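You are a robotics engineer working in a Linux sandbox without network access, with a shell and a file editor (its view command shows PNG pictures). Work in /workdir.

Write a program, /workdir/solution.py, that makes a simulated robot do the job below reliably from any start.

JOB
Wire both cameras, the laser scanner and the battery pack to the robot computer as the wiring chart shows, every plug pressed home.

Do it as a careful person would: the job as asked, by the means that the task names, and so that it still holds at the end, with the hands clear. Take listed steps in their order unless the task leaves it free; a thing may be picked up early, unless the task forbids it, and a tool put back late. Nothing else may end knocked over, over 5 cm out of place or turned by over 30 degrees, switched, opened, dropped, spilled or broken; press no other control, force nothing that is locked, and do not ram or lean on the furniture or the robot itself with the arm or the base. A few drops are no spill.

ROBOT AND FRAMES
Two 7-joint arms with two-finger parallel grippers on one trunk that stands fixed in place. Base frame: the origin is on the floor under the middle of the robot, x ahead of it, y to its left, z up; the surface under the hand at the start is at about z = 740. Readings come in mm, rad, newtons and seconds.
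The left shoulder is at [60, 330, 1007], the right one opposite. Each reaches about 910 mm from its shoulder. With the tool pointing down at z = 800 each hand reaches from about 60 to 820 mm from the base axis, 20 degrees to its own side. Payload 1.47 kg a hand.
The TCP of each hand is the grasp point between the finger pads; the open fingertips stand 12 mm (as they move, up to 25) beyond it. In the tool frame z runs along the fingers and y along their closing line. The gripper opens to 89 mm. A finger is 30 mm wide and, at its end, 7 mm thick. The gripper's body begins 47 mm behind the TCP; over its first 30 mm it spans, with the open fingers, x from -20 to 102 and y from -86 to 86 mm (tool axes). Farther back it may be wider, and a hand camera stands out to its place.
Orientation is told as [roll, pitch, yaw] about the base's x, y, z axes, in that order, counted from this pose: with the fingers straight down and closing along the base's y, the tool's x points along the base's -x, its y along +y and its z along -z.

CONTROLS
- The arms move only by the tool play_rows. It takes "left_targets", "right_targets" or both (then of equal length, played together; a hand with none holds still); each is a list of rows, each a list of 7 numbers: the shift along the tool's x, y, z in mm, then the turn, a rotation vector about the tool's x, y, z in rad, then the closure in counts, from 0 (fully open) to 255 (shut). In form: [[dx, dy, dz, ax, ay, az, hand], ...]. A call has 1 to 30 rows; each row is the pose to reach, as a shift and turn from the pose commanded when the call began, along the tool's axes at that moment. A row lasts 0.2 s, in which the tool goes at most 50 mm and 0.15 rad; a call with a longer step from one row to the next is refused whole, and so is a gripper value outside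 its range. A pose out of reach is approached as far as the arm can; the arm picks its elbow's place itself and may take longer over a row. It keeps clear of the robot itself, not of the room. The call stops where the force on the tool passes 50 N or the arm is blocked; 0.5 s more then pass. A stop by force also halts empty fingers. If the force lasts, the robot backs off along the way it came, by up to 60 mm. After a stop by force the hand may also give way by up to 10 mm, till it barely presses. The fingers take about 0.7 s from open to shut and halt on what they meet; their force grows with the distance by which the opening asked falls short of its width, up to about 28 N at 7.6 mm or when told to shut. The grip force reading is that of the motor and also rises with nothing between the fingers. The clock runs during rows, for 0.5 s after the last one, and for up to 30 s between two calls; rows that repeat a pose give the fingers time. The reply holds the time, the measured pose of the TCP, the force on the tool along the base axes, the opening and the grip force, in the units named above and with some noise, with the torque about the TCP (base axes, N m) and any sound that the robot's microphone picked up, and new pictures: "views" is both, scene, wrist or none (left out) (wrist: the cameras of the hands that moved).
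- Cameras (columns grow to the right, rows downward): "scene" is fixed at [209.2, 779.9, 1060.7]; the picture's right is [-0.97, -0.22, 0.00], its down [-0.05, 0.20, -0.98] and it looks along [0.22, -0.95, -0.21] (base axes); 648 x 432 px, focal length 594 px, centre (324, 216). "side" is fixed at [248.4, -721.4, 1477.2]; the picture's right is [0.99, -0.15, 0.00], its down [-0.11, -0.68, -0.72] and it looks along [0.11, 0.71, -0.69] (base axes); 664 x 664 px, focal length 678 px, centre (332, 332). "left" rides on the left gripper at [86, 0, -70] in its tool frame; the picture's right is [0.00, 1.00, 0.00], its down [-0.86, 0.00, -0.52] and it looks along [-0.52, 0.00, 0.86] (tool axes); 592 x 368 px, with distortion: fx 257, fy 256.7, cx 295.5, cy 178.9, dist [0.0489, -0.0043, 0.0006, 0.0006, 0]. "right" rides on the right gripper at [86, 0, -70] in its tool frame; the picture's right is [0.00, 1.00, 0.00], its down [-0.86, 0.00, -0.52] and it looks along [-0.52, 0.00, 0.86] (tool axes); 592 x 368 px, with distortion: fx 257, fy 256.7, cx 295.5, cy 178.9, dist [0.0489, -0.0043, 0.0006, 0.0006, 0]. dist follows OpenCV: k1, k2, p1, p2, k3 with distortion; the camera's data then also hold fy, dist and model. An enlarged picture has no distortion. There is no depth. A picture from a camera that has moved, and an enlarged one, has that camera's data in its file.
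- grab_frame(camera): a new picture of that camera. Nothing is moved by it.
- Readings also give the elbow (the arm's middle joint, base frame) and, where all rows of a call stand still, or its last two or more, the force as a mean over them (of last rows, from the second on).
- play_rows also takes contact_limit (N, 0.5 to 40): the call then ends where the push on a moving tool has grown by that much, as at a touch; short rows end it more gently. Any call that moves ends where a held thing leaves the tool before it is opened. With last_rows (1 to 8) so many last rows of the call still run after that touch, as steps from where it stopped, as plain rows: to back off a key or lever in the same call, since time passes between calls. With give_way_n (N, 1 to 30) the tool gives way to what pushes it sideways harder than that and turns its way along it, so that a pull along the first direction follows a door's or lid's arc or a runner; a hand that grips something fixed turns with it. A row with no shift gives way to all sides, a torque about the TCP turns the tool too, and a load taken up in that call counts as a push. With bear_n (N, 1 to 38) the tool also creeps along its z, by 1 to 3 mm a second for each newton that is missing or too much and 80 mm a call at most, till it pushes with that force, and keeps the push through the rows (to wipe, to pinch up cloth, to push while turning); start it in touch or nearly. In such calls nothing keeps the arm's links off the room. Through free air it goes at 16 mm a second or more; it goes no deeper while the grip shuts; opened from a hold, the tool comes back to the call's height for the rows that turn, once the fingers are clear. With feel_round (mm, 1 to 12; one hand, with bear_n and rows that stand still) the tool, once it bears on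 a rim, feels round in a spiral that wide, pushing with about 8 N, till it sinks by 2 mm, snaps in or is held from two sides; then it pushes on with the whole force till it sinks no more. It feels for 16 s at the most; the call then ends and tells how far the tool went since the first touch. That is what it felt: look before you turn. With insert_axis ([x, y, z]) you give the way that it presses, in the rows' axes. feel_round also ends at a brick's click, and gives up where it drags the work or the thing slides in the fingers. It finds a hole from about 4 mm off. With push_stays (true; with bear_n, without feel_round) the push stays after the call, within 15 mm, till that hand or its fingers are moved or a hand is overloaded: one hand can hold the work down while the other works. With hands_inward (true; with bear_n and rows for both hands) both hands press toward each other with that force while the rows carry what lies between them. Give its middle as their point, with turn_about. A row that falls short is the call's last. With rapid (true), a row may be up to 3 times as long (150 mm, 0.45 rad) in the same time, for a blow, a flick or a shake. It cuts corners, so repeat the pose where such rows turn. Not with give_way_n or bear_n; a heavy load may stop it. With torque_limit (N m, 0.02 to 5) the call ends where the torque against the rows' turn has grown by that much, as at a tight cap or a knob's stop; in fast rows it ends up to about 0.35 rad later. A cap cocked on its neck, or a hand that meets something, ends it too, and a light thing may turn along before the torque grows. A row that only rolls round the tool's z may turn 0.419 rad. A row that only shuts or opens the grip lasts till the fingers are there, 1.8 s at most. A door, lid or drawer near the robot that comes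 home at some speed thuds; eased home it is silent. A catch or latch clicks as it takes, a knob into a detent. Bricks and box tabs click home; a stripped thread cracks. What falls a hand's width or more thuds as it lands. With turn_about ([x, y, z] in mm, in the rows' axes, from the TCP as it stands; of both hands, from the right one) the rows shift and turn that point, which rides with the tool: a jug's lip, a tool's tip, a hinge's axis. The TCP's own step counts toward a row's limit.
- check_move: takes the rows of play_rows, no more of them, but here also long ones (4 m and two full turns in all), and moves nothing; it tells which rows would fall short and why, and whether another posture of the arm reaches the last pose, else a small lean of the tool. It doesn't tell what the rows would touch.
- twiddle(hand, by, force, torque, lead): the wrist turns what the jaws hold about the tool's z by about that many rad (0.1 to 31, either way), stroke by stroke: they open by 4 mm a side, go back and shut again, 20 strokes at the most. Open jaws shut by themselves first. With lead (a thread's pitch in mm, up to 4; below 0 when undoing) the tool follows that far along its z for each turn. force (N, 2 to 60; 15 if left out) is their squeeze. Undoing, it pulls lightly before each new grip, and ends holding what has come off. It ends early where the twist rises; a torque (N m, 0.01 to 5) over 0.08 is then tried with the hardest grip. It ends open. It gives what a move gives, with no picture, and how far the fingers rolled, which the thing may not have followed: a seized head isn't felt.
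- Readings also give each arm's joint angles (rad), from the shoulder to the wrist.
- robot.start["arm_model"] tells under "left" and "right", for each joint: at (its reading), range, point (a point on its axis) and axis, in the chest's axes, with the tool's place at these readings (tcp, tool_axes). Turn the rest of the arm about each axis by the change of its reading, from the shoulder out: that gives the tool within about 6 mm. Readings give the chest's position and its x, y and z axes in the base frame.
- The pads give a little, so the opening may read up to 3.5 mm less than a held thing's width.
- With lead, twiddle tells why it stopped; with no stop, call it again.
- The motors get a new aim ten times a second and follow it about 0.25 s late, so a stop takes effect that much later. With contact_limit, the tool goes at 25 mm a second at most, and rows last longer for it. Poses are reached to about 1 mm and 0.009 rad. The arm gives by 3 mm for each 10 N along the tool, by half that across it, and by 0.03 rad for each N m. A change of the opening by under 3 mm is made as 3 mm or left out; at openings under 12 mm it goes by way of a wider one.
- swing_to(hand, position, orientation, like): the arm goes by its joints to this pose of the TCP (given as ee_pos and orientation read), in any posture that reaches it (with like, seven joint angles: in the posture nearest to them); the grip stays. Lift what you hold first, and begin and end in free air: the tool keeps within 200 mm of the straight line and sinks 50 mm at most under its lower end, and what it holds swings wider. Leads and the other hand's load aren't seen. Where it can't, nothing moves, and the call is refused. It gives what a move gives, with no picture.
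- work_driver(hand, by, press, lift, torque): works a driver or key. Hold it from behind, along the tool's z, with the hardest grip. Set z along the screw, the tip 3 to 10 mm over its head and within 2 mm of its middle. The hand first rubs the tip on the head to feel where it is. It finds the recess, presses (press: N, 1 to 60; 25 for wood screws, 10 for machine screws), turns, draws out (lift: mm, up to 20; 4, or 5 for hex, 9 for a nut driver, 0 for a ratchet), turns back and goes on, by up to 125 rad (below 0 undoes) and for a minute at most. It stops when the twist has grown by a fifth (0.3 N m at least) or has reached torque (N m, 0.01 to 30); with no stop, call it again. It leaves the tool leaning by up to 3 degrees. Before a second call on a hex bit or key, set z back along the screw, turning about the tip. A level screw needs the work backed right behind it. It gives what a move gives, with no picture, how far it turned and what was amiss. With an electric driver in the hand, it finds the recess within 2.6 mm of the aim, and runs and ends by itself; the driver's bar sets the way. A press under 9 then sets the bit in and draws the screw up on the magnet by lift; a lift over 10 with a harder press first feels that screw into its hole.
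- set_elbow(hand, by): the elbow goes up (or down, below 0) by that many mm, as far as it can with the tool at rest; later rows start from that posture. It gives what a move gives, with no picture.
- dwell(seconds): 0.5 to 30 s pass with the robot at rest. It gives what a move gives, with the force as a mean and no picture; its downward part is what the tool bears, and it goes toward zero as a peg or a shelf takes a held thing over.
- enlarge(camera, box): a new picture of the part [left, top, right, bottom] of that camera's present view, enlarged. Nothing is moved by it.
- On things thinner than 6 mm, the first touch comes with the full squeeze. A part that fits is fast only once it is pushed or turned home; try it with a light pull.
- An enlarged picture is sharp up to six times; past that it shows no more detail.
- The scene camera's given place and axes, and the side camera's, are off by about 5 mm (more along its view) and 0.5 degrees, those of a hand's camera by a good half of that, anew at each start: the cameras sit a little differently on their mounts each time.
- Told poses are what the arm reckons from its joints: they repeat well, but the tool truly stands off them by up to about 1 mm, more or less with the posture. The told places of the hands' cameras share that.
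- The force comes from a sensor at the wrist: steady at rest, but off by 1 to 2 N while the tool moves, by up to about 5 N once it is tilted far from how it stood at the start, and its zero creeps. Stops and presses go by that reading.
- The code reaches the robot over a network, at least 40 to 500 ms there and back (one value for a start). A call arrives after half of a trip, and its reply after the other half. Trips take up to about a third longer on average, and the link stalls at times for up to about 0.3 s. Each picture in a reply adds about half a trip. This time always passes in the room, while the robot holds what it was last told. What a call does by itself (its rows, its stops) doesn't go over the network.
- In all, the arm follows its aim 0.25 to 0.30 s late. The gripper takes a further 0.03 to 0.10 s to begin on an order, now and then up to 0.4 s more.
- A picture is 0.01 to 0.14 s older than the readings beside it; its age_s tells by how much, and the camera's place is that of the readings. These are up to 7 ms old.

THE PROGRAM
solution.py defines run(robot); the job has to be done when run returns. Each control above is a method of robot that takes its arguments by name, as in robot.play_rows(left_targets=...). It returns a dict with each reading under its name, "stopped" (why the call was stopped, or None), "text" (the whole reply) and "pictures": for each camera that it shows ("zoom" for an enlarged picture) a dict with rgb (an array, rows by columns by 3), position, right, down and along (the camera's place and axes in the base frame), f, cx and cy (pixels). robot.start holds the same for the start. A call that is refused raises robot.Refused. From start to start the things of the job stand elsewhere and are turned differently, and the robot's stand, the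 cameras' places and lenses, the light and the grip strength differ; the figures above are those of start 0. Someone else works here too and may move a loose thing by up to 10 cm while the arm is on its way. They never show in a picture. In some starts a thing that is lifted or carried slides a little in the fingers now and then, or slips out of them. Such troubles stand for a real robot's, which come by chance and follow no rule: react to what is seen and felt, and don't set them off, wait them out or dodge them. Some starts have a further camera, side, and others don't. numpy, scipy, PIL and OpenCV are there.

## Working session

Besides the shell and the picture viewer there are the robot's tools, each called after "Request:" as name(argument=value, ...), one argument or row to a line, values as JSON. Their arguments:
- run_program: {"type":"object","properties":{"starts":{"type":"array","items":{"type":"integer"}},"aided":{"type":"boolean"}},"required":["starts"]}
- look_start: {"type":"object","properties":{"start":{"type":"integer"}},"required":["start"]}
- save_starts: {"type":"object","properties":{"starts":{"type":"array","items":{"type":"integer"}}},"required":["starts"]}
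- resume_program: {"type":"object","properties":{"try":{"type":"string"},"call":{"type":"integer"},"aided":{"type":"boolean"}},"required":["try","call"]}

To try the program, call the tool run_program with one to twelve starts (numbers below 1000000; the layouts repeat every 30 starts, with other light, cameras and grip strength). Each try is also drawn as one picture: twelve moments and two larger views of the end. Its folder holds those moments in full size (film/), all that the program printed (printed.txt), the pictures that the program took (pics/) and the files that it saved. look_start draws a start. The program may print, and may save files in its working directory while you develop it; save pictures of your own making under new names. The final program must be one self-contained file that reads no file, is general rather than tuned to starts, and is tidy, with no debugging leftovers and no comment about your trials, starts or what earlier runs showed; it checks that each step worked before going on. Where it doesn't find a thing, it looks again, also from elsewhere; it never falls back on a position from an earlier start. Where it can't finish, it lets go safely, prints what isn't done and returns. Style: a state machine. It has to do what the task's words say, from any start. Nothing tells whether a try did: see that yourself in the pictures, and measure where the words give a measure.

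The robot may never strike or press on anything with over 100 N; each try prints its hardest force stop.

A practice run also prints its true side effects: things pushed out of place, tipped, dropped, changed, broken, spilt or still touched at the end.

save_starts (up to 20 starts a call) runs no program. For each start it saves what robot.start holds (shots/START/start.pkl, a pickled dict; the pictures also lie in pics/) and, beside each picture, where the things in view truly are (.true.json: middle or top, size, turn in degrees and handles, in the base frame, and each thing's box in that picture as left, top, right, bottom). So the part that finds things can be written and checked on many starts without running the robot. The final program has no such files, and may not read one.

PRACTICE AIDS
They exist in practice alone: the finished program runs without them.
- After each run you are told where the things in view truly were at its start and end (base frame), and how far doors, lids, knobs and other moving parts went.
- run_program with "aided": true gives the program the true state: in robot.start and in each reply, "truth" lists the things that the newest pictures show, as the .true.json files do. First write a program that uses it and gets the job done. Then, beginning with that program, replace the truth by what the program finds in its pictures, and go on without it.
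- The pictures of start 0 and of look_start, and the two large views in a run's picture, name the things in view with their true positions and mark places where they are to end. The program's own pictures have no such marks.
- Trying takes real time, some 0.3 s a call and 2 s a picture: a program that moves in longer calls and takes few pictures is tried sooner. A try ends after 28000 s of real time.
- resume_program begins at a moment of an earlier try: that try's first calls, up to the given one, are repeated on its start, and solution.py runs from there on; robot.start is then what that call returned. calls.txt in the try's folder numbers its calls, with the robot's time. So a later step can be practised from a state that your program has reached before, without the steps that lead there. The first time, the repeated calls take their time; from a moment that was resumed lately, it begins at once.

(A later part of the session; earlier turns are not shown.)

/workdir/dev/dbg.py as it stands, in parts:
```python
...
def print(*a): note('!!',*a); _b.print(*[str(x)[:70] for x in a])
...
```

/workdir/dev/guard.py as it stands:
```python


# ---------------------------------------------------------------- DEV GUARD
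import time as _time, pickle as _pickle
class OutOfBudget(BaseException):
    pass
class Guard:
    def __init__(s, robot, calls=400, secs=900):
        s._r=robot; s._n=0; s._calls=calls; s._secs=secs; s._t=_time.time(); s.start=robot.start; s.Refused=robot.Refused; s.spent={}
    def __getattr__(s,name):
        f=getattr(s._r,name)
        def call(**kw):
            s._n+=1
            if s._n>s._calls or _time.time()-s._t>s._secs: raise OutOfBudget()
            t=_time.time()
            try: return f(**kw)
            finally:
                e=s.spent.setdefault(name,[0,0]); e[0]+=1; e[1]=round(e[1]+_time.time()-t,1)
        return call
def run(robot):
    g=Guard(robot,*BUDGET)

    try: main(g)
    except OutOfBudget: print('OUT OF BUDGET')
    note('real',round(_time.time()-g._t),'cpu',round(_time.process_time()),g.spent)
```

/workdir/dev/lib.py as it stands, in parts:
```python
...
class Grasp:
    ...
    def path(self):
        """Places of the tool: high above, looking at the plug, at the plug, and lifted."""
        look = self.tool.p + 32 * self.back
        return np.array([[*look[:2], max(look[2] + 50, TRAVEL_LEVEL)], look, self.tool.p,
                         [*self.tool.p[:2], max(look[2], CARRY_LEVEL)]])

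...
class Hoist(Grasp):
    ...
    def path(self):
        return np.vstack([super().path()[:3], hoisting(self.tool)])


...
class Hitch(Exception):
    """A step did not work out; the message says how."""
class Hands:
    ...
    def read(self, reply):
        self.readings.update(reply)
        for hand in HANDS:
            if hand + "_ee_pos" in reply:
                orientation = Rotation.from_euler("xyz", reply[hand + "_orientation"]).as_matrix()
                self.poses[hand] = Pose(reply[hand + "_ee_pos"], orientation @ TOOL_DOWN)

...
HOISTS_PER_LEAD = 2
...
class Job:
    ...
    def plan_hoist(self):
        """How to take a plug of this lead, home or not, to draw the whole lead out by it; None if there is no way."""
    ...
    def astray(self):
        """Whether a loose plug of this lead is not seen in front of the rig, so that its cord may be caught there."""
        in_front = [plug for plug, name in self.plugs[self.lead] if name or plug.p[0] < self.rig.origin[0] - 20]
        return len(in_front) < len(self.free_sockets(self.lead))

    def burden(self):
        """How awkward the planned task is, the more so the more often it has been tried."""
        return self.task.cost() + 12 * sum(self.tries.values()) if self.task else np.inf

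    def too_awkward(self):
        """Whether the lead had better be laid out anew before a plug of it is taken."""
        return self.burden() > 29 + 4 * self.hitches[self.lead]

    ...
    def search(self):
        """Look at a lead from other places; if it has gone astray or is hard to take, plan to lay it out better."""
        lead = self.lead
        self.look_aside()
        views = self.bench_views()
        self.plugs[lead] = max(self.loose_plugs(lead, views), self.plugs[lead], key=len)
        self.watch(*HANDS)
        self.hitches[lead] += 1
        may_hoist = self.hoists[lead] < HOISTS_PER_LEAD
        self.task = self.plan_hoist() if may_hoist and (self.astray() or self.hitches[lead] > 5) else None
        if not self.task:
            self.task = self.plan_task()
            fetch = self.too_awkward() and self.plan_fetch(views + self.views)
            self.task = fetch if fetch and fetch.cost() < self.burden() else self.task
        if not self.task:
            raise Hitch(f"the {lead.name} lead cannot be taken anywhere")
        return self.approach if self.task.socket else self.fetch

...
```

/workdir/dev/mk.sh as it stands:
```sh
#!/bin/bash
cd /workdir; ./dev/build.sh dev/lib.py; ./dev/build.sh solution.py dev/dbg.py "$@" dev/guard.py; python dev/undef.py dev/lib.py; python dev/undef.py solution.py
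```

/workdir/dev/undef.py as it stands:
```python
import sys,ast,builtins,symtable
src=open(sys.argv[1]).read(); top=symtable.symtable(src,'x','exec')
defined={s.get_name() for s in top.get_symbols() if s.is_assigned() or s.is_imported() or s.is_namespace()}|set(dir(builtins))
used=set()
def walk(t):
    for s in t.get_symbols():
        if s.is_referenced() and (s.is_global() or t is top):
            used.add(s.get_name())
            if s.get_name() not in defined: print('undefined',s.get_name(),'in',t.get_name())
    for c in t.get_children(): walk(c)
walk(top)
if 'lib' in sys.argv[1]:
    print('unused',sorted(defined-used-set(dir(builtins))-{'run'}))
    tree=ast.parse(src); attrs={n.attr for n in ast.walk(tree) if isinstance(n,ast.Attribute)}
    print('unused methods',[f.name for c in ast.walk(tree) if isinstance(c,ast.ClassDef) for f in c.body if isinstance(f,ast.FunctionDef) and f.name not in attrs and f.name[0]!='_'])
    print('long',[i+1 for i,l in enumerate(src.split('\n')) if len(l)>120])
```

View /tmp/m.png

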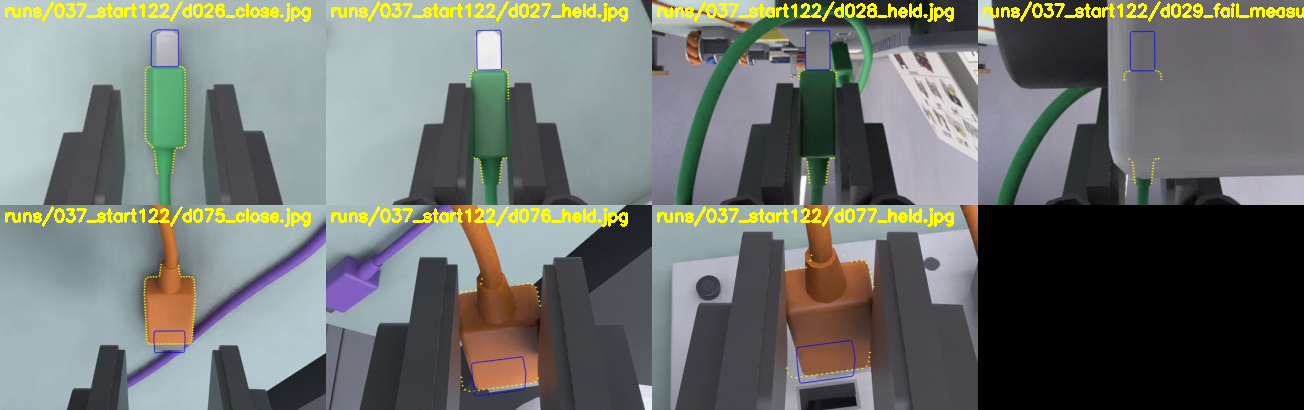

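```bash
cd /workdir; cat > dev/st.py <<'E'
import glob,re,collections,sys
import numpy as np
rows=[]
for d in sorted(glob.glob('/workdir/runs/0[2-9]*_start*')):
    run=int(d.split('/')[-1][:3])
    if run not in (23,24,31) and run<35: continue
    try: L=open(d+'/log.txt').read().split('\n')
    except: continue
    tasks={}; cur=None; home=collections.Counter()
    for l in L:
        m=re.match(r'#(\d+) TASK (\w+) (12 V|CAM .|\w+) (STANDING )?(left|right) y\S+ plan(\S+) grasp(\S+) (\(.*?\))',l)
        if m: tasks[m[2]]=m
        if l.startswith(' close'):
            # the lead of the last planned task with least cost
            m=min(tasks.values(),key=lambda m:float(m[6])+float(m[7])) if tasks else None
            tasks={}
            if m:
                cur=dict(run=d.split('/')[-1],call=int(m[1]),lead=m[2],sock=m[3],plan=float(m[6]),grasp=float(m[7]),style=m[8],second=home[m[2]]>0,held=[],trouble=[],presses=0,standing=bool(m[4])); rows.append(cur)
        if 'DONE' in l and 'search' not in l and cur and 'hoist' in l: cur['hoist']=1; home[cur['lead']]=0
        if cur is None: continue
        if l.startswith(' held') and not cur['presses']:
            m=re.match(r' held p\[(.*?)\] lean(\S+) yaw(\S+) roll(\S+) area (\d+) gap (\S+) \[(\S+)\]',l); cur['held'].append((float(m[4]),int(m[5]),float(m[6]),float(m[7])))
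        if l.startswith('!!') and 'All eight' not in l and 'approach' not in l and 'fetch' not in l: cur['trouble'].append(l[3:50])
        if 'heard: pop' in l or 'stopped' in l: cur['trouble'].append('POP' if 'pop' in l else 'STOP '+l.split('stopped')[1][:60])
        if l.startswith(' press'):
            cur['presses']+=1
            if 'SNAP' in l: home[cur['lead']]+=1
        if l.startswith(('UPPER',' plug','INSPECT')) and (cur['presses'] or cur['trouble']): cur=None
rows=[r for r in rows if not r.get('hoist') and not r['standing']]
if __name__=='__main__':
  print(len(rows))
  for second in (0,1):
    for lo,hi in ((0,8),(8,12),(12,16),(16,20),(20,25),(25,30),(30,99)):
        R=[r for r in rows if r['second']==second and lo<=r['plan']+r['grasp']<hi]
        print('second',second,lo,hi,len(R),'trouble',sum(bool(r['trouble']) for r in R),'multi',sum(r['presses']>2 for r in R))
  for r in rows:
    if r['trouble']: print(r['run'],r['call'],r['lead'],r['sock'],int(r['second']),r['plan'],r['grasp'],r['style'],r['held'][:2],r['presses'],r['trouble'][:2])
E
python dev/st.py | cut -c1-230
```

```text
485
second 0 0 8 162 trouble 18 multi 3
second 0 8 12 47 trouble 9 multi 1
second 0 12 16 14 trouble 3 multi 1
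second 0 16 20 12 trouble 3 multi 0
second 0 20 25 3 trouble 0 multi 0
second 0 25 30 0 trouble 0 multi 0
second 0 30 99 0 trouble 0 multi 0
second 1 0 8 141 trouble 14 multi 5
second 1 8 12 42 trouble 7 multi 0
second 1 12 16 18 trouble 3 multi 2
second 1 16 20 17 trouble 3 multi 1
second 1 20 25 14 trouble 5 multi 1
second 1 25 30 10 trouble 2 multi 1
second 1 30 99 5 trouble 1 multi 0
023_start72 195 green LASER 1 17.3 6.1 (1, 35) [] 0 ['STOP  in row 6 (right hand): the force on the tool changed by as ', 'take: the fingers met something over the green ']
023_start73 286 orange LEFT 0 10.6 0.1 (-1, 72) [(0.0, 44, 16.8, 1.0), (0.2, 44, 17.1, 0.99)] 1 ['STOP  in row 6 (right hand): the force on the tool changed by as ']
023_start74 341 orange CAM B 1 5.1 1.3 (1, 63) [(0.2, 49, 17.1, 0.85), (-1.2, 49, 16.8, 0.67)] 1 ['STOP  in row 6 (left hand): the force on the tool changed by as m']
023_start75 165 green NET 1 13.5 5.0 (-1, 72) [] 0 ['take: the green plug is not seen in the hand']
023_start77 250 purple RIGHT 1 18.6 5.4 (1, 35) [(-0.7, 18, 16.8, 0.72), (0.4, 18, 16.8, 0.87)] 1 ['STOP  in row 6 (right hand): the force on the tool changed by as ']
024_start80 322 purple CAM A 1 3.0 0.1 (-1, 72) [(-1.3, 32, 17.2, 0.95), (-0.9, 35, 16.8, 0.98)] 1 ['STOP  in row 6 (right hand): the force on the tool changed by as ']
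024_start81 81 green NET 1 14.6 4.6 (1, 45) [(-89.7, 62, 12.2, 0.89), (89.8, 69, 12.2, 0.57)] 16 ['probe: the green plug does not go into NET']
024_start85 35 red 12 V 0 6.7 0.9 (-1, 72) [(0.9, 50, 11.7, 0.96), (0.1, 53, 11.7, 0.84)] 1 ['STOP  in row 6 (right hand): the force on the tool changed by as ']
024_start85 115 green LASER 0 5.8 1.1 (1, 45) [(-0.6, 49, 17.1, 0.87), (1.2, 49, 16.8, 0.78)] 1 ['STOP  in row 5 (right hand): the force on the tool changed by as ']
024_start85 232 orange CAM B 0 5.9 0.1 (-1, 72) [(0.7, 35, 16.8, 0.98), (0.6, 35, 17.1, 0.9)] 1 ['STOP  in row 6 (right hand): the force on the tool changed by as ']
024_start85 313 orange LEFT 1 17.4 2.9 (1, 45) [(-1.4, 39, 16.8, 0.84)] 0 ['STOP  (left hand): the held thing left the tool; the commanded po', "carry: the left arm's swing was cut short (stop"]
024_start87 162 green LASER 1 8.6 2.7 (1, 55) [(17.1, 51, 19.9, 0.77), (17.1, 50, 19.9, 0.54)] 1 ['back_out: the left hand ended 8 mm short (None)']
024_start87 339 purple CAM A 0 9.5 0.1 (-1, 72) [(0.2, 40, 16.7, 0.99), (0.7, 45, 17.3, 0.92)] 1 ['STOP  in row 6 (left hand): the force on the tool changed by as m']
024_start88 353 purple RIGHT 1 7.6 0.1 (-1, 72) [(-0.5, 40, 16.7, 0.99), (0.1, 51, 16.7, 0.97)] 1 ['STOP  in row 6 (right hand): the force on the tool changed by as ']
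024_start89 35 red 12 V 0 6.3 0.9 (-1, 72) [(1.6, 56, 11.5, 0.97), (-1.0, 59, 11.5, 0.92)] 1 ['STOP  in row 6 (right hand): the force on the tool changed by as ']
024_start89 205 purple RIGHT 0 8.5 2.3 (1, 35) [(1.3, 46, 17.3, 0.65), (1.5, 45, 17.3, 0.82)] 2 ['release: the purple plug did not snap home in R']
024_start89 252 purple CAM A 0 9.1 6.5 (-1, 80) [(7.8, 20, 17.6, 0.86), (3.8, 23, 17.3, 0.97)] 1 ['POP']
024_start89 355 purple CAM A 1 9.3 0.1 (-1, 72) [(-1.1, 41, 17.3, 0.96), (-1.3, 45, 17.3, 0.95)] 1 ['search: the purple lead cannot be taken anywher', 'search: the purple lead cannot be taken anywher']
024_start89 448 orange LEFT 0 10.3 0.1 (-1, 72) [(-0.5, 35, 17.3, 0.96), (0.0, 35, 16.8, 0.99)] 1 ['STOP  in row 6 (right hand): the force on the tool changed by as ']
024_start89 491 orange CAM B 1 3.8 1.1 (1, 63) [(-0.4, 72, 17.3, 0.98), (-0.8, 72, 17.3, 0.82)] 1 ['search: the purple lead cannot be taken anywher', 'search: the purple lead cannot be taken anywher']
031_start91 33 red 12 V 0 6.5 0.9 (-1, 72) [(-0.9, 67, 11.6, 0.94), (0.6, 67, 11.6, 0.95)] 1 ['STOP  in row 6 (right hand): the force on the tool changed by as ']
031_start91 436 purple RIGHT 1 6.9 0.1 (-1, 72) [(0.2, 45, 16.8, 0.95), (0.5, 45, 17.2, 0.99)] 1 ['STOP  in row 6 (right hand): the force on the tool changed by as ']
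031_start92 197 orange CAM B 0 7.9 0.1 (-1, 72) [(-0.5, 36, 16.6, 0.75), (-0.4, 37, 17.0, 0.98)] 1 ['STOP  in row 6 (right hand): the force on the tool changed by as ']
031_start94 237 green LASER 1 7.5 4.2 (1, 55) [] 0 ['STOP  in row 6 (left hand): the held thing left the tool; the com', 'take: the green plug is not in the hand']
031_start94 422 orange LEFT 0 11.2 4.0 (-1, 62) [(0.7, 35, 16.9, 0.98), (0.9, 40, 17.3, 0.97)] 16 ['probe: the orange plug does not go into LEFT']
031_start94 569 orange LEFT 1 10.2 4.0 (-1, 62) [(0.3, 33, 16.9, 0.99), (0.3, 31, 17.3, 0.98)] 16 ['probe: the orange plug does not go into LEFT']
031_start94 690 orange LEFT 1 25.5 1.7 (1, 55) [(-89.9, 88, 10.1, 0.87), (89.7, 91, 10.1, 0.75)] 1 ['POP']
031_start94 857 orange LEFT 1 4.5 2.0 (1, 45) [] 0 ['take: the fingers met something over the orange']
031_start94 915 orange CAM B 0 4.7 0.7 (-1, 80) [(0.3, 79, 16.9, 0.94), (0.4, 78, 16.9, 0.95)] 1 ['OUT OF BUDGET']
031_start95 382 red BATT 0 3.8 0.0 (-1, 72) [(-30.5, 81, 16.0, 0.72), (-31.2, 81, 16.0, 0.82)] 1 ['POP']
031_start95 748 red 12 V 0 5.8 1.9 (1, 35) [(86.4, 53, 11.6, 0.8), (85.8, 53, 11.6, 0.78)] 1 ['POP']
031_start95 888 red 12 V 1 12.7 2.3 (1, 63) [(-0.1, 35, 11.6, 0.87), (-0.6, 35, 11.6, 0.54)] 1 ['OUT OF BUDGET']
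031_start96 401 purple CAM A 1 4.5 0.1 (-1, 72) [(-0.5, 45, 16.7, 0.97), (-0.8, 45, 17.1, 0.99)] 1 ['STOP  in row 6 (right hand): the force on the tool changed by as ']
031_start98 31 red BATT 0 6.8 0.9 (-1, 72) [(0.1, 40, 11.5, 0.9), (-1.6, 47, 11.5, 0.93)] 1 ['STOP  in row 6 (right hand): the force on the tool changed by as ']
031_start98 201 orange CAM B 0 8.5 2.9 (1, 45) [(1.7, 26, 16.9, 0.89), (1.1, 26, 17.3, 0.8)] 1 ['STOP  in row 6 (right hand): the force on the tool changed by as ']
031_start98 356 purple CAM A 1 3.3 0.1 (-1, 72) [(-0.4, 35, 16.9, 0.95), (-5.1, 92, 17.6, 0.29)] 2 ['STOP  in row 6 (right hand): the force on the tool changed by as ']
031_start99 158 green LASER 1 6.6 2.6 (-1, 80) [] 0 ['STOP  in row 5 (right hand): the held thing left the tool; the co', 'take: the right hand ended 25 mm short (stopped']
031_start99 358 orange LEFT 1 20.6 0.1 (-1, 72) [] 0 ['STOP  in row 7 (right hand): the held thing left the tool; the co', 'take: the orange plug is not in the hand']
035_start125 353 orange CAM B 0 11.9 6.5 (-1, 80) [(7.2, 13, 17.5, 0.83)] 0 ['take: the fingers have too little of the orange']
035_start125 512 orange CAM B 0 5.6 2.8 (-1, 80) [(15.8, 27, 18.5, 0.71)] 0 ['carry: the right arm finds no way']
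035_start155 317 orange CAM B 0 11.7 6.5 (-1, 80) [(7.8, 11, 17.6, 0.7)] 0 ['take: the fingers have too little of the orange', 'STOP  in row 6 (left hand): the force on the tool changed by as m']
035_start185 274 orange CAM B 0 10.2 6.5 (-1, 80) [(7.0, 13, 17.6, 0.8)] 0 ['take: the fingers have too little of the orange']
036_start100 182 green LASER 1 6.1 1.2 (-1, 80) [(-1.3, 190, 17.3, 0.93), (-1.1, 193, 17.3, 0.93)] 1 ['STOP  in row 6 (left hand): the force on the tool changed by as m']
036_start100 354 purple CAM A 1 3.1 0.1 (-1, 72) [(-0.7, 35, 17.3, 0.92), (-0.4, 38, 16.7, 0.92)] 1 ['STOP  in row 6 (right hand): the force on the tool changed by as ']
036_start102 46 red BATT 0 6.9 0.9 (-1, 72) [(-1.9, 56, 11.5, 0.97), (-2.2, 55, 11.5, 0.93)] 1 ['STOP  in row 6 (right hand): the force on the tool changed by as ']
036_start103 204 purple CAM A 0 2.7 0.1 (-1, 72) [(0.1, 40, 17.1, 0.99), (0.1, 45, 17.1, 0.96)] 1 ['STOP  in row 6 (right hand): the force on the tool changed by as ']
036_start106 36 red 12 V 0 6.6 0.9 (-1, 72) [(-1.1, 56, 11.5, 0.94), (0.9, 57, 11.5, 0.98)] 1 ['STOP  in row 6 (right hand): the force on the tool changed by as ']
036_start106 246 orange LEFT 1 10.6 4.9 (1, 63) [(-1.3, 20, 17.3, 0.79), (-1.0, 20, 17.3, 0.68)] 1 ['STOP  in row 6 (left hand): the force on the tool changed by as m']
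036_start107 269 purple RIGHT 1 18.1 5.4 (1, 35) [(-0.7, 21, 16.8, 0.7), (0.2, 23, 16.8, 0.9)] 3 ['STOP  in row 6 (right hand): the force on the tool changed by as ']
036_start107 365 orange CAM B 1 6.7 0.1 (-1, 72) [(0.1, 35, 16.8, 0.99), (0.2, 35, 16.8, 0.95)] 1 ['STOP  in row 6 (left hand): the force on the tool changed by as m']
036_start108 35 red 12 V 0 6.8 0.9 (-1, 72) [(1.4, 59, 11.6, 0.92), (-2.6, 60, 11.6, 0.96)] 1 ['STOP  in row 6 (right hand): the force on the tool changed by as ']
036_start109 205 green NET 1 15.8 13.4 (1, 45) [(-88.8, 91, 12.4, 0.56)] 0 ['carry: the right arm finds no way']
037_start112 35 red BATT 0 7.5 0.9 (-1, 72) [(0.3, 52, 11.6, 0.91), (-2.0, 53, 11.6, 0.98)] 1 ['STOP  in row 6 (right hand): the force on the tool changed by as ']
037_start115 35 red 12 V 0 6.7 0.9 (-1, 72) [(-1.7, 64, 11.7, 0.88), (-0.7, 67, 11.7, 0.88)] 1 ['STOP  in row 6 (right hand): the force on the tool changed by as ']
037_start115 237 orange CAM B 0 5.9 0.1 (-1, 72) [(-0.2, 40, 16.7, 0.98), (0.0, 45, 17.2, 0.97)] 1 ['STOP  in row 6 (right hand): the force on the tool changed by as ']
037_start116 312 purple CAM A 0 3.7 0.1 (-1, 72) [(0.1, 40, 16.8, 0.98), (0.4, 45, 17.2, 0.95)] 1 ['STOP  in row 6 (right hand): the force on the tool changed by as ']
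037_start117 79 red BATT 1 5.8 2.6 (-1, 72) [(79.3, 9, 12.4, 0.63)] 0 ['take: the fingers have too little of the red pl']
037_start117 151 green NET 0 4.1 1.2 (-1, 80) [(-8.1, 46, 17.9, 0.71), (-3.0, 42, 17.2, 0.95)] 1 ['STOP  in row 6 (left hand): the force on the tool changed by as m']
037_start117 192 green LASER 1 14.1 4.2 (1, 55) [(0.6, 81, 17.2, 0.8)] 0 ['carry: the left arm finds no way']
037_start119 242 purple CAM A 1 2.3 0.0 (-1, 72) [(-88.7, 198, 10.1, 0.62)] 0 ['carry: the right arm finds no way']
037_start120 158 green LASER 1 7.4 3.6 (1, 55) [(-0.4, 81, 17.2, 0.9)] 0 ['carry: the right arm finds no way']
037_start120 183 green LASER 1 4.8 0.0 (-1, 72) [(-0.4, 91, 16.8, 0.9), (-0.7, 99, 17.2, 0.98)] 1 ['STOP  in row 6 (right hand): the force on the tool changed by as ']
037_start120 227 orange LEFT 0 9.1 0.1 (-1, 72) [(0.3, 40, 16.8, 0.99), (0.8, 45, 17.2, 0.98)] 1 ['STOP  in row 6 (right hand): the force on the tool changed by as ']
037_start121 251 orange CAM B 0 5.6 0.1 (-1, 72) [(0.4, 32, 16.8, 0.99), (0.5, 33, 17.2, 0.93)] 1 ['STOP  in row 5 (left hand): the force on the tool changed by as m']
037_start122 166 green LASER 1 28.3 2.0 (1, 55) [(-89.9, 73, 12.5, 0.89), (-88.7, 73, 11.9, 0.74)] 0 ['POP', 'press: the green plug is not seen in the hand']
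037_start122 416 orange LEFT 1 8.0 0.1 (-1, 72) [(-7.3, 37, 17.2, 0.6), (-8.2, 26, 17.2, 0.62)] 1 ['STOP  in row 6 (right hand): the force on the tool changed by as ', 'STOP  in row 4 (right hand): the held thing left the tool; th
037_start122 500 orange LEFT 0 12.6 0.1 (-1, 72) [(0.3, 40, 17.2, 0.98), (0.1, 40, 17.2, 0.99)] 1 ['STOP  in row 6 (right hand): the force on the tool changed by as ']
037_start123 350 orange CAM B 1 2.9 0.5 (-1, 72) [(-3.9, 87, 17.6, 0.88)] 0 ['carry: the left arm finds no way']
```

```bash
cd /workdir; cat > dev/st2.py <<'E'
from st import *
for r in rows:
    r['trouble']=[t for t in r['trouble'] if 'force on the tool ch' not in t]
    if len(r['held'])>1:
        roll,area,gap,sh=r['held'][-1]; off=abs((roll+45)%90-45)
        if (r['lead']!='red' and off>3.5) or sh<0.6 or (r['lead']=='red' and gap>12.5) or r['presses']>2: print(r['run'],r['call'],r['lead'],r['sock'],r['style'],r['held'][-1],r['presses'],[t[:30] for t in r['trouble'][:1]])
E
cd dev; python st2.py | cut -c1-150
```

```text
023_start70 76 red BATT (-1, 72) (25.2, 83, 15.6, 0.84) 1 []
023_start70 114 green NET (1, 55) (-0.4, 47, 17.2, 0.46) 1 []
023_start72 90 red 12 V (-1, 72) (-43.7, 70, 16.4, 0.97) 1 []
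023_start72 351 orange LEFT (1, 55) (2.8, 19, 17.6, 0.42) 6 []
023_start74 124 green NET (1, 35) (-0.6, 77, 17.1, 0.52) 1 []
023_start74 163 green LASER (1, 55) (0.8, 79, 17.1, 0.38) 1 []
023_start74 254 purple CAM A (1, 55) (-1.0, 42, 16.8, 0.51) 3 []
023_start78 74 red BATT (1, 35) (-71.4, 36, 16.4, 0.86) 1 []
023_start79 253 orange CAM B (-1, 72) (-0.7, 35, 17.2, 0.87) 3 []
023_start79 346 purple RIGHT (1, 35) (1.4, 40, 16.7, 0.58) 3 []
023_start79 394 purple CAM A (-1, 72) (-0.3, 35, 16.7, 0.96) 3 []
024_start81 81 green NET (1, 45) (89.8, 69, 12.2, 0.57) 16 ['probe: the green plug does not']
024_start81 189 green NET (1, 45) (1.1, 53, 17.3, 0.59) 1 []
024_start81 480 red BATT (1, 55) (62.7, 31, 16.0, 0.79) 1 []
024_start82 76 red 12 V (-1, 72) (-59.0, 70, 16.4, 0.77) 1 []
024_start82 117 green NET (1, 55) (-0.1, 39, 17.2, 0.53) 1 []
024_start85 77 red BATT (-1, 72) (35.2, 79, 15.9, 0.86) 1 []
024_start87 162 green LASER (1, 55) (17.1, 50, 19.9, 0.54) 1 ['back_out: the left hand ended ']
024_start89 161 green LASER (-1, 72) (4.5, 177, 17.6, 0.92) 1 []
024_start89 252 purple CAM A (-1, 80) (3.8, 23, 17.3, 0.97) 1 ['POP']
031_start90 79 red BATT (1, 55) (-30.7, 41, 16.5, 0.92) 1 []
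031_start90 160 green LASER (-1, 80) (9.9, 105, 18.0, 0.86) 1 []
031_start91 74 red BATT (-1, 72) (-22.8, 87, 15.2, 0.79) 1 []
031_start94 78 red BATT (-1, 72) (30.8, 15, 11.5, 0.53) 2 []
031_start94 122 green NET (1, 35) (1.5, 43, 17.3, 0.81) 15 []
031_start94 422 orange LEFT (-1, 62) (0.9, 40, 17.3, 0.97) 16 ['probe: the orange plug does no']
031_start94 569 orange LEFT (-1, 62) (0.3, 31, 17.3, 0.98) 16 ['probe: the orange plug does no']
031_start95 382 red BATT (-1, 72) (-31.2, 81, 16.0, 0.82) 1 ['POP']
031_start95 593 red BATT (1, 55) (-22.3, 38, 15.6, 0.75) 4 []
031_start95 888 red 12 V (1, 63) (-0.6, 35, 11.6, 0.54) 1 ['OUT OF BUDGET']
031_start98 72 red 12 V (-1, 72) (37.7, 73, 16.6, 0.96) 1 []
031_start98 153 green LASER (1, 55) (19.3, 73, 20.2, 0.55) 1 []
031_start98 356 purple CAM A (-1, 72) (-5.1, 92, 17.6, 0.29) 2 []
031_start99 278 purple CAM A (-1, 72) (-6.2, 112, 17.6, 0.93) 1 []
035_start125 116 green LASER (1, 55) (0.9, 47, 16.8, 0.79) 4 []
035_start185 86 green LASER (-1, 80) (6.1, 44, 17.6, 0.89) 2 []
035_start185 432 red BATT (-1, 72) (9.2, 76, 16.6, 0.41) 1 []
036_start100 76 red BATT (-1, 72) (62.2, 47, 15.7, 0.73) 1 []
036_start100 116 green NET (1, 55) (-0.9, 41, 17.3, 0.63) 3 []
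036_start101 82 red 12 V (-1, 72) (42.0, 65, 16.5, 0.98) 1 []
036_start101 166 green LASER (1, 55) (-0.1, 54, 17.1, 0.55) 1 []
036_start102 88 red 12 V (-1, 72) (-27.8, 85, 15.5, 0.94) 1 []
036_start102 183 green LASER (1, 55) (29.0, 95, 20.8, 0.63) 1 []
036_start103 331 orange CAM B (1, 55) (0.8, 56, 17.1, 0.84) 3 []
036_start104 127 green NET (1, 35) (-0.7, 71, 16.7, 0.59) 1 []
036_start104 166 green LASER (1, 55) (16.7, 86, 20.1, 0.49) 1 []
036_start105 161 green NET (-1, 72) (-6.0, 181, 17.6, 0.92) 1 []
036_start106 78 red BATT (1, 35) (-85.5, 52, 11.5, 0.59) 1 []
036_start107 269 purple RIGHT (1, 35) (-0.9, 23, 17.2, 0.78) 3 []
037_start112 77 red 12 V (-1, 72) (36.1, 67, 16.5, 0.95) 1 []
037_start113 157 green NET (1, 55) (0.6, 87, 17.3, 0.56) 1 []
037_start113 240 orange CAM B (-1, 80) (-14.0, 58, 18.0, 0.9) 1 []
037_start114 80 red BATT (1, 55) (-28.4, 39, 16.3, 0.92) 1 []
037_start114 291 orange CAM B (-1, 72) (4.7, 99, 17.6, 0.81) 1 []
037_start114 372 green LASER (-1, 80) (9.2, 102, 17.9, 0.84) 2 []
037_start115 77 red BATT (-1, 72) (43.2, 70, 16.5, 0.78) 1 []
037_start116 108 green LASER (1, 55) (1.0, 42, 17.2, 0.37) 1 []
037_start117 214 green LASER (1, 55) (-0.8, 44, 16.8, 0.69) 4 []
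037_start120 79 red BATT (1, 55) (21.1, 44, 15.6, 0.96) 1 []
037_start121 205 green LASER (1, 55) (0.5, 38, 17.2, 0.48) 1 []
037_start121 335 orange LEFT (1, 55) (-1.4, 19, 17.2, 0.58) 1 []
037_start121 382 purple CAM A (1, 45) (0.6, 34, 17.2, 0.55) 1 []
037_start122 328 green LASER (-1, 80) (12.4, 39, 18.5, 0.64) 1 []
037_start122 416 orange LEFT (-1, 72) (-8.2, 26, 17.2, 0.62) 1 ['STOP  in row 4 (right hand): t']
037_start123 44 green LASER (1, 45) (0.7, 49, 16.9, 0.57) 1 []
```

```bash
cd /workdir; python - <<'E'
import sys; sys.path.insert(0,'dev'); from ed import *
sub(J,'return self.burden() > 29 + 4 * self.hitches[self.lead]','return self.burden() > 26 + 5 * self.hitches[self.lead]')
sub(J,'''        self.hitches[lead] += 1
        may_hoist = self.hoists[lead] < HOISTS_PER_LEAD
        self.task = self.plan_hoist() if may_hoist and (self.astray() or self.hitches[lead] > 5) else None
''','''        may_hoist = self.hoists[lead] < HOISTS_PER_LEAD
        self.task = self.plan_hoist() if may_hoist and (self.astray() or self.hitches[lead] > 4) else None
''')
sub(J,'''        if not self.task:
            raise Hitch(f"the {lead.name} lead cannot be taken anywhere")
''','''        self.hitches[lead] += 1
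        if not self.task:
            raise Hitch(f"the {lead.name} lead cannot be taken anywhere")
''')
E
./dev/mk.sh
```

```text
unused []
unused methods []
long []
```

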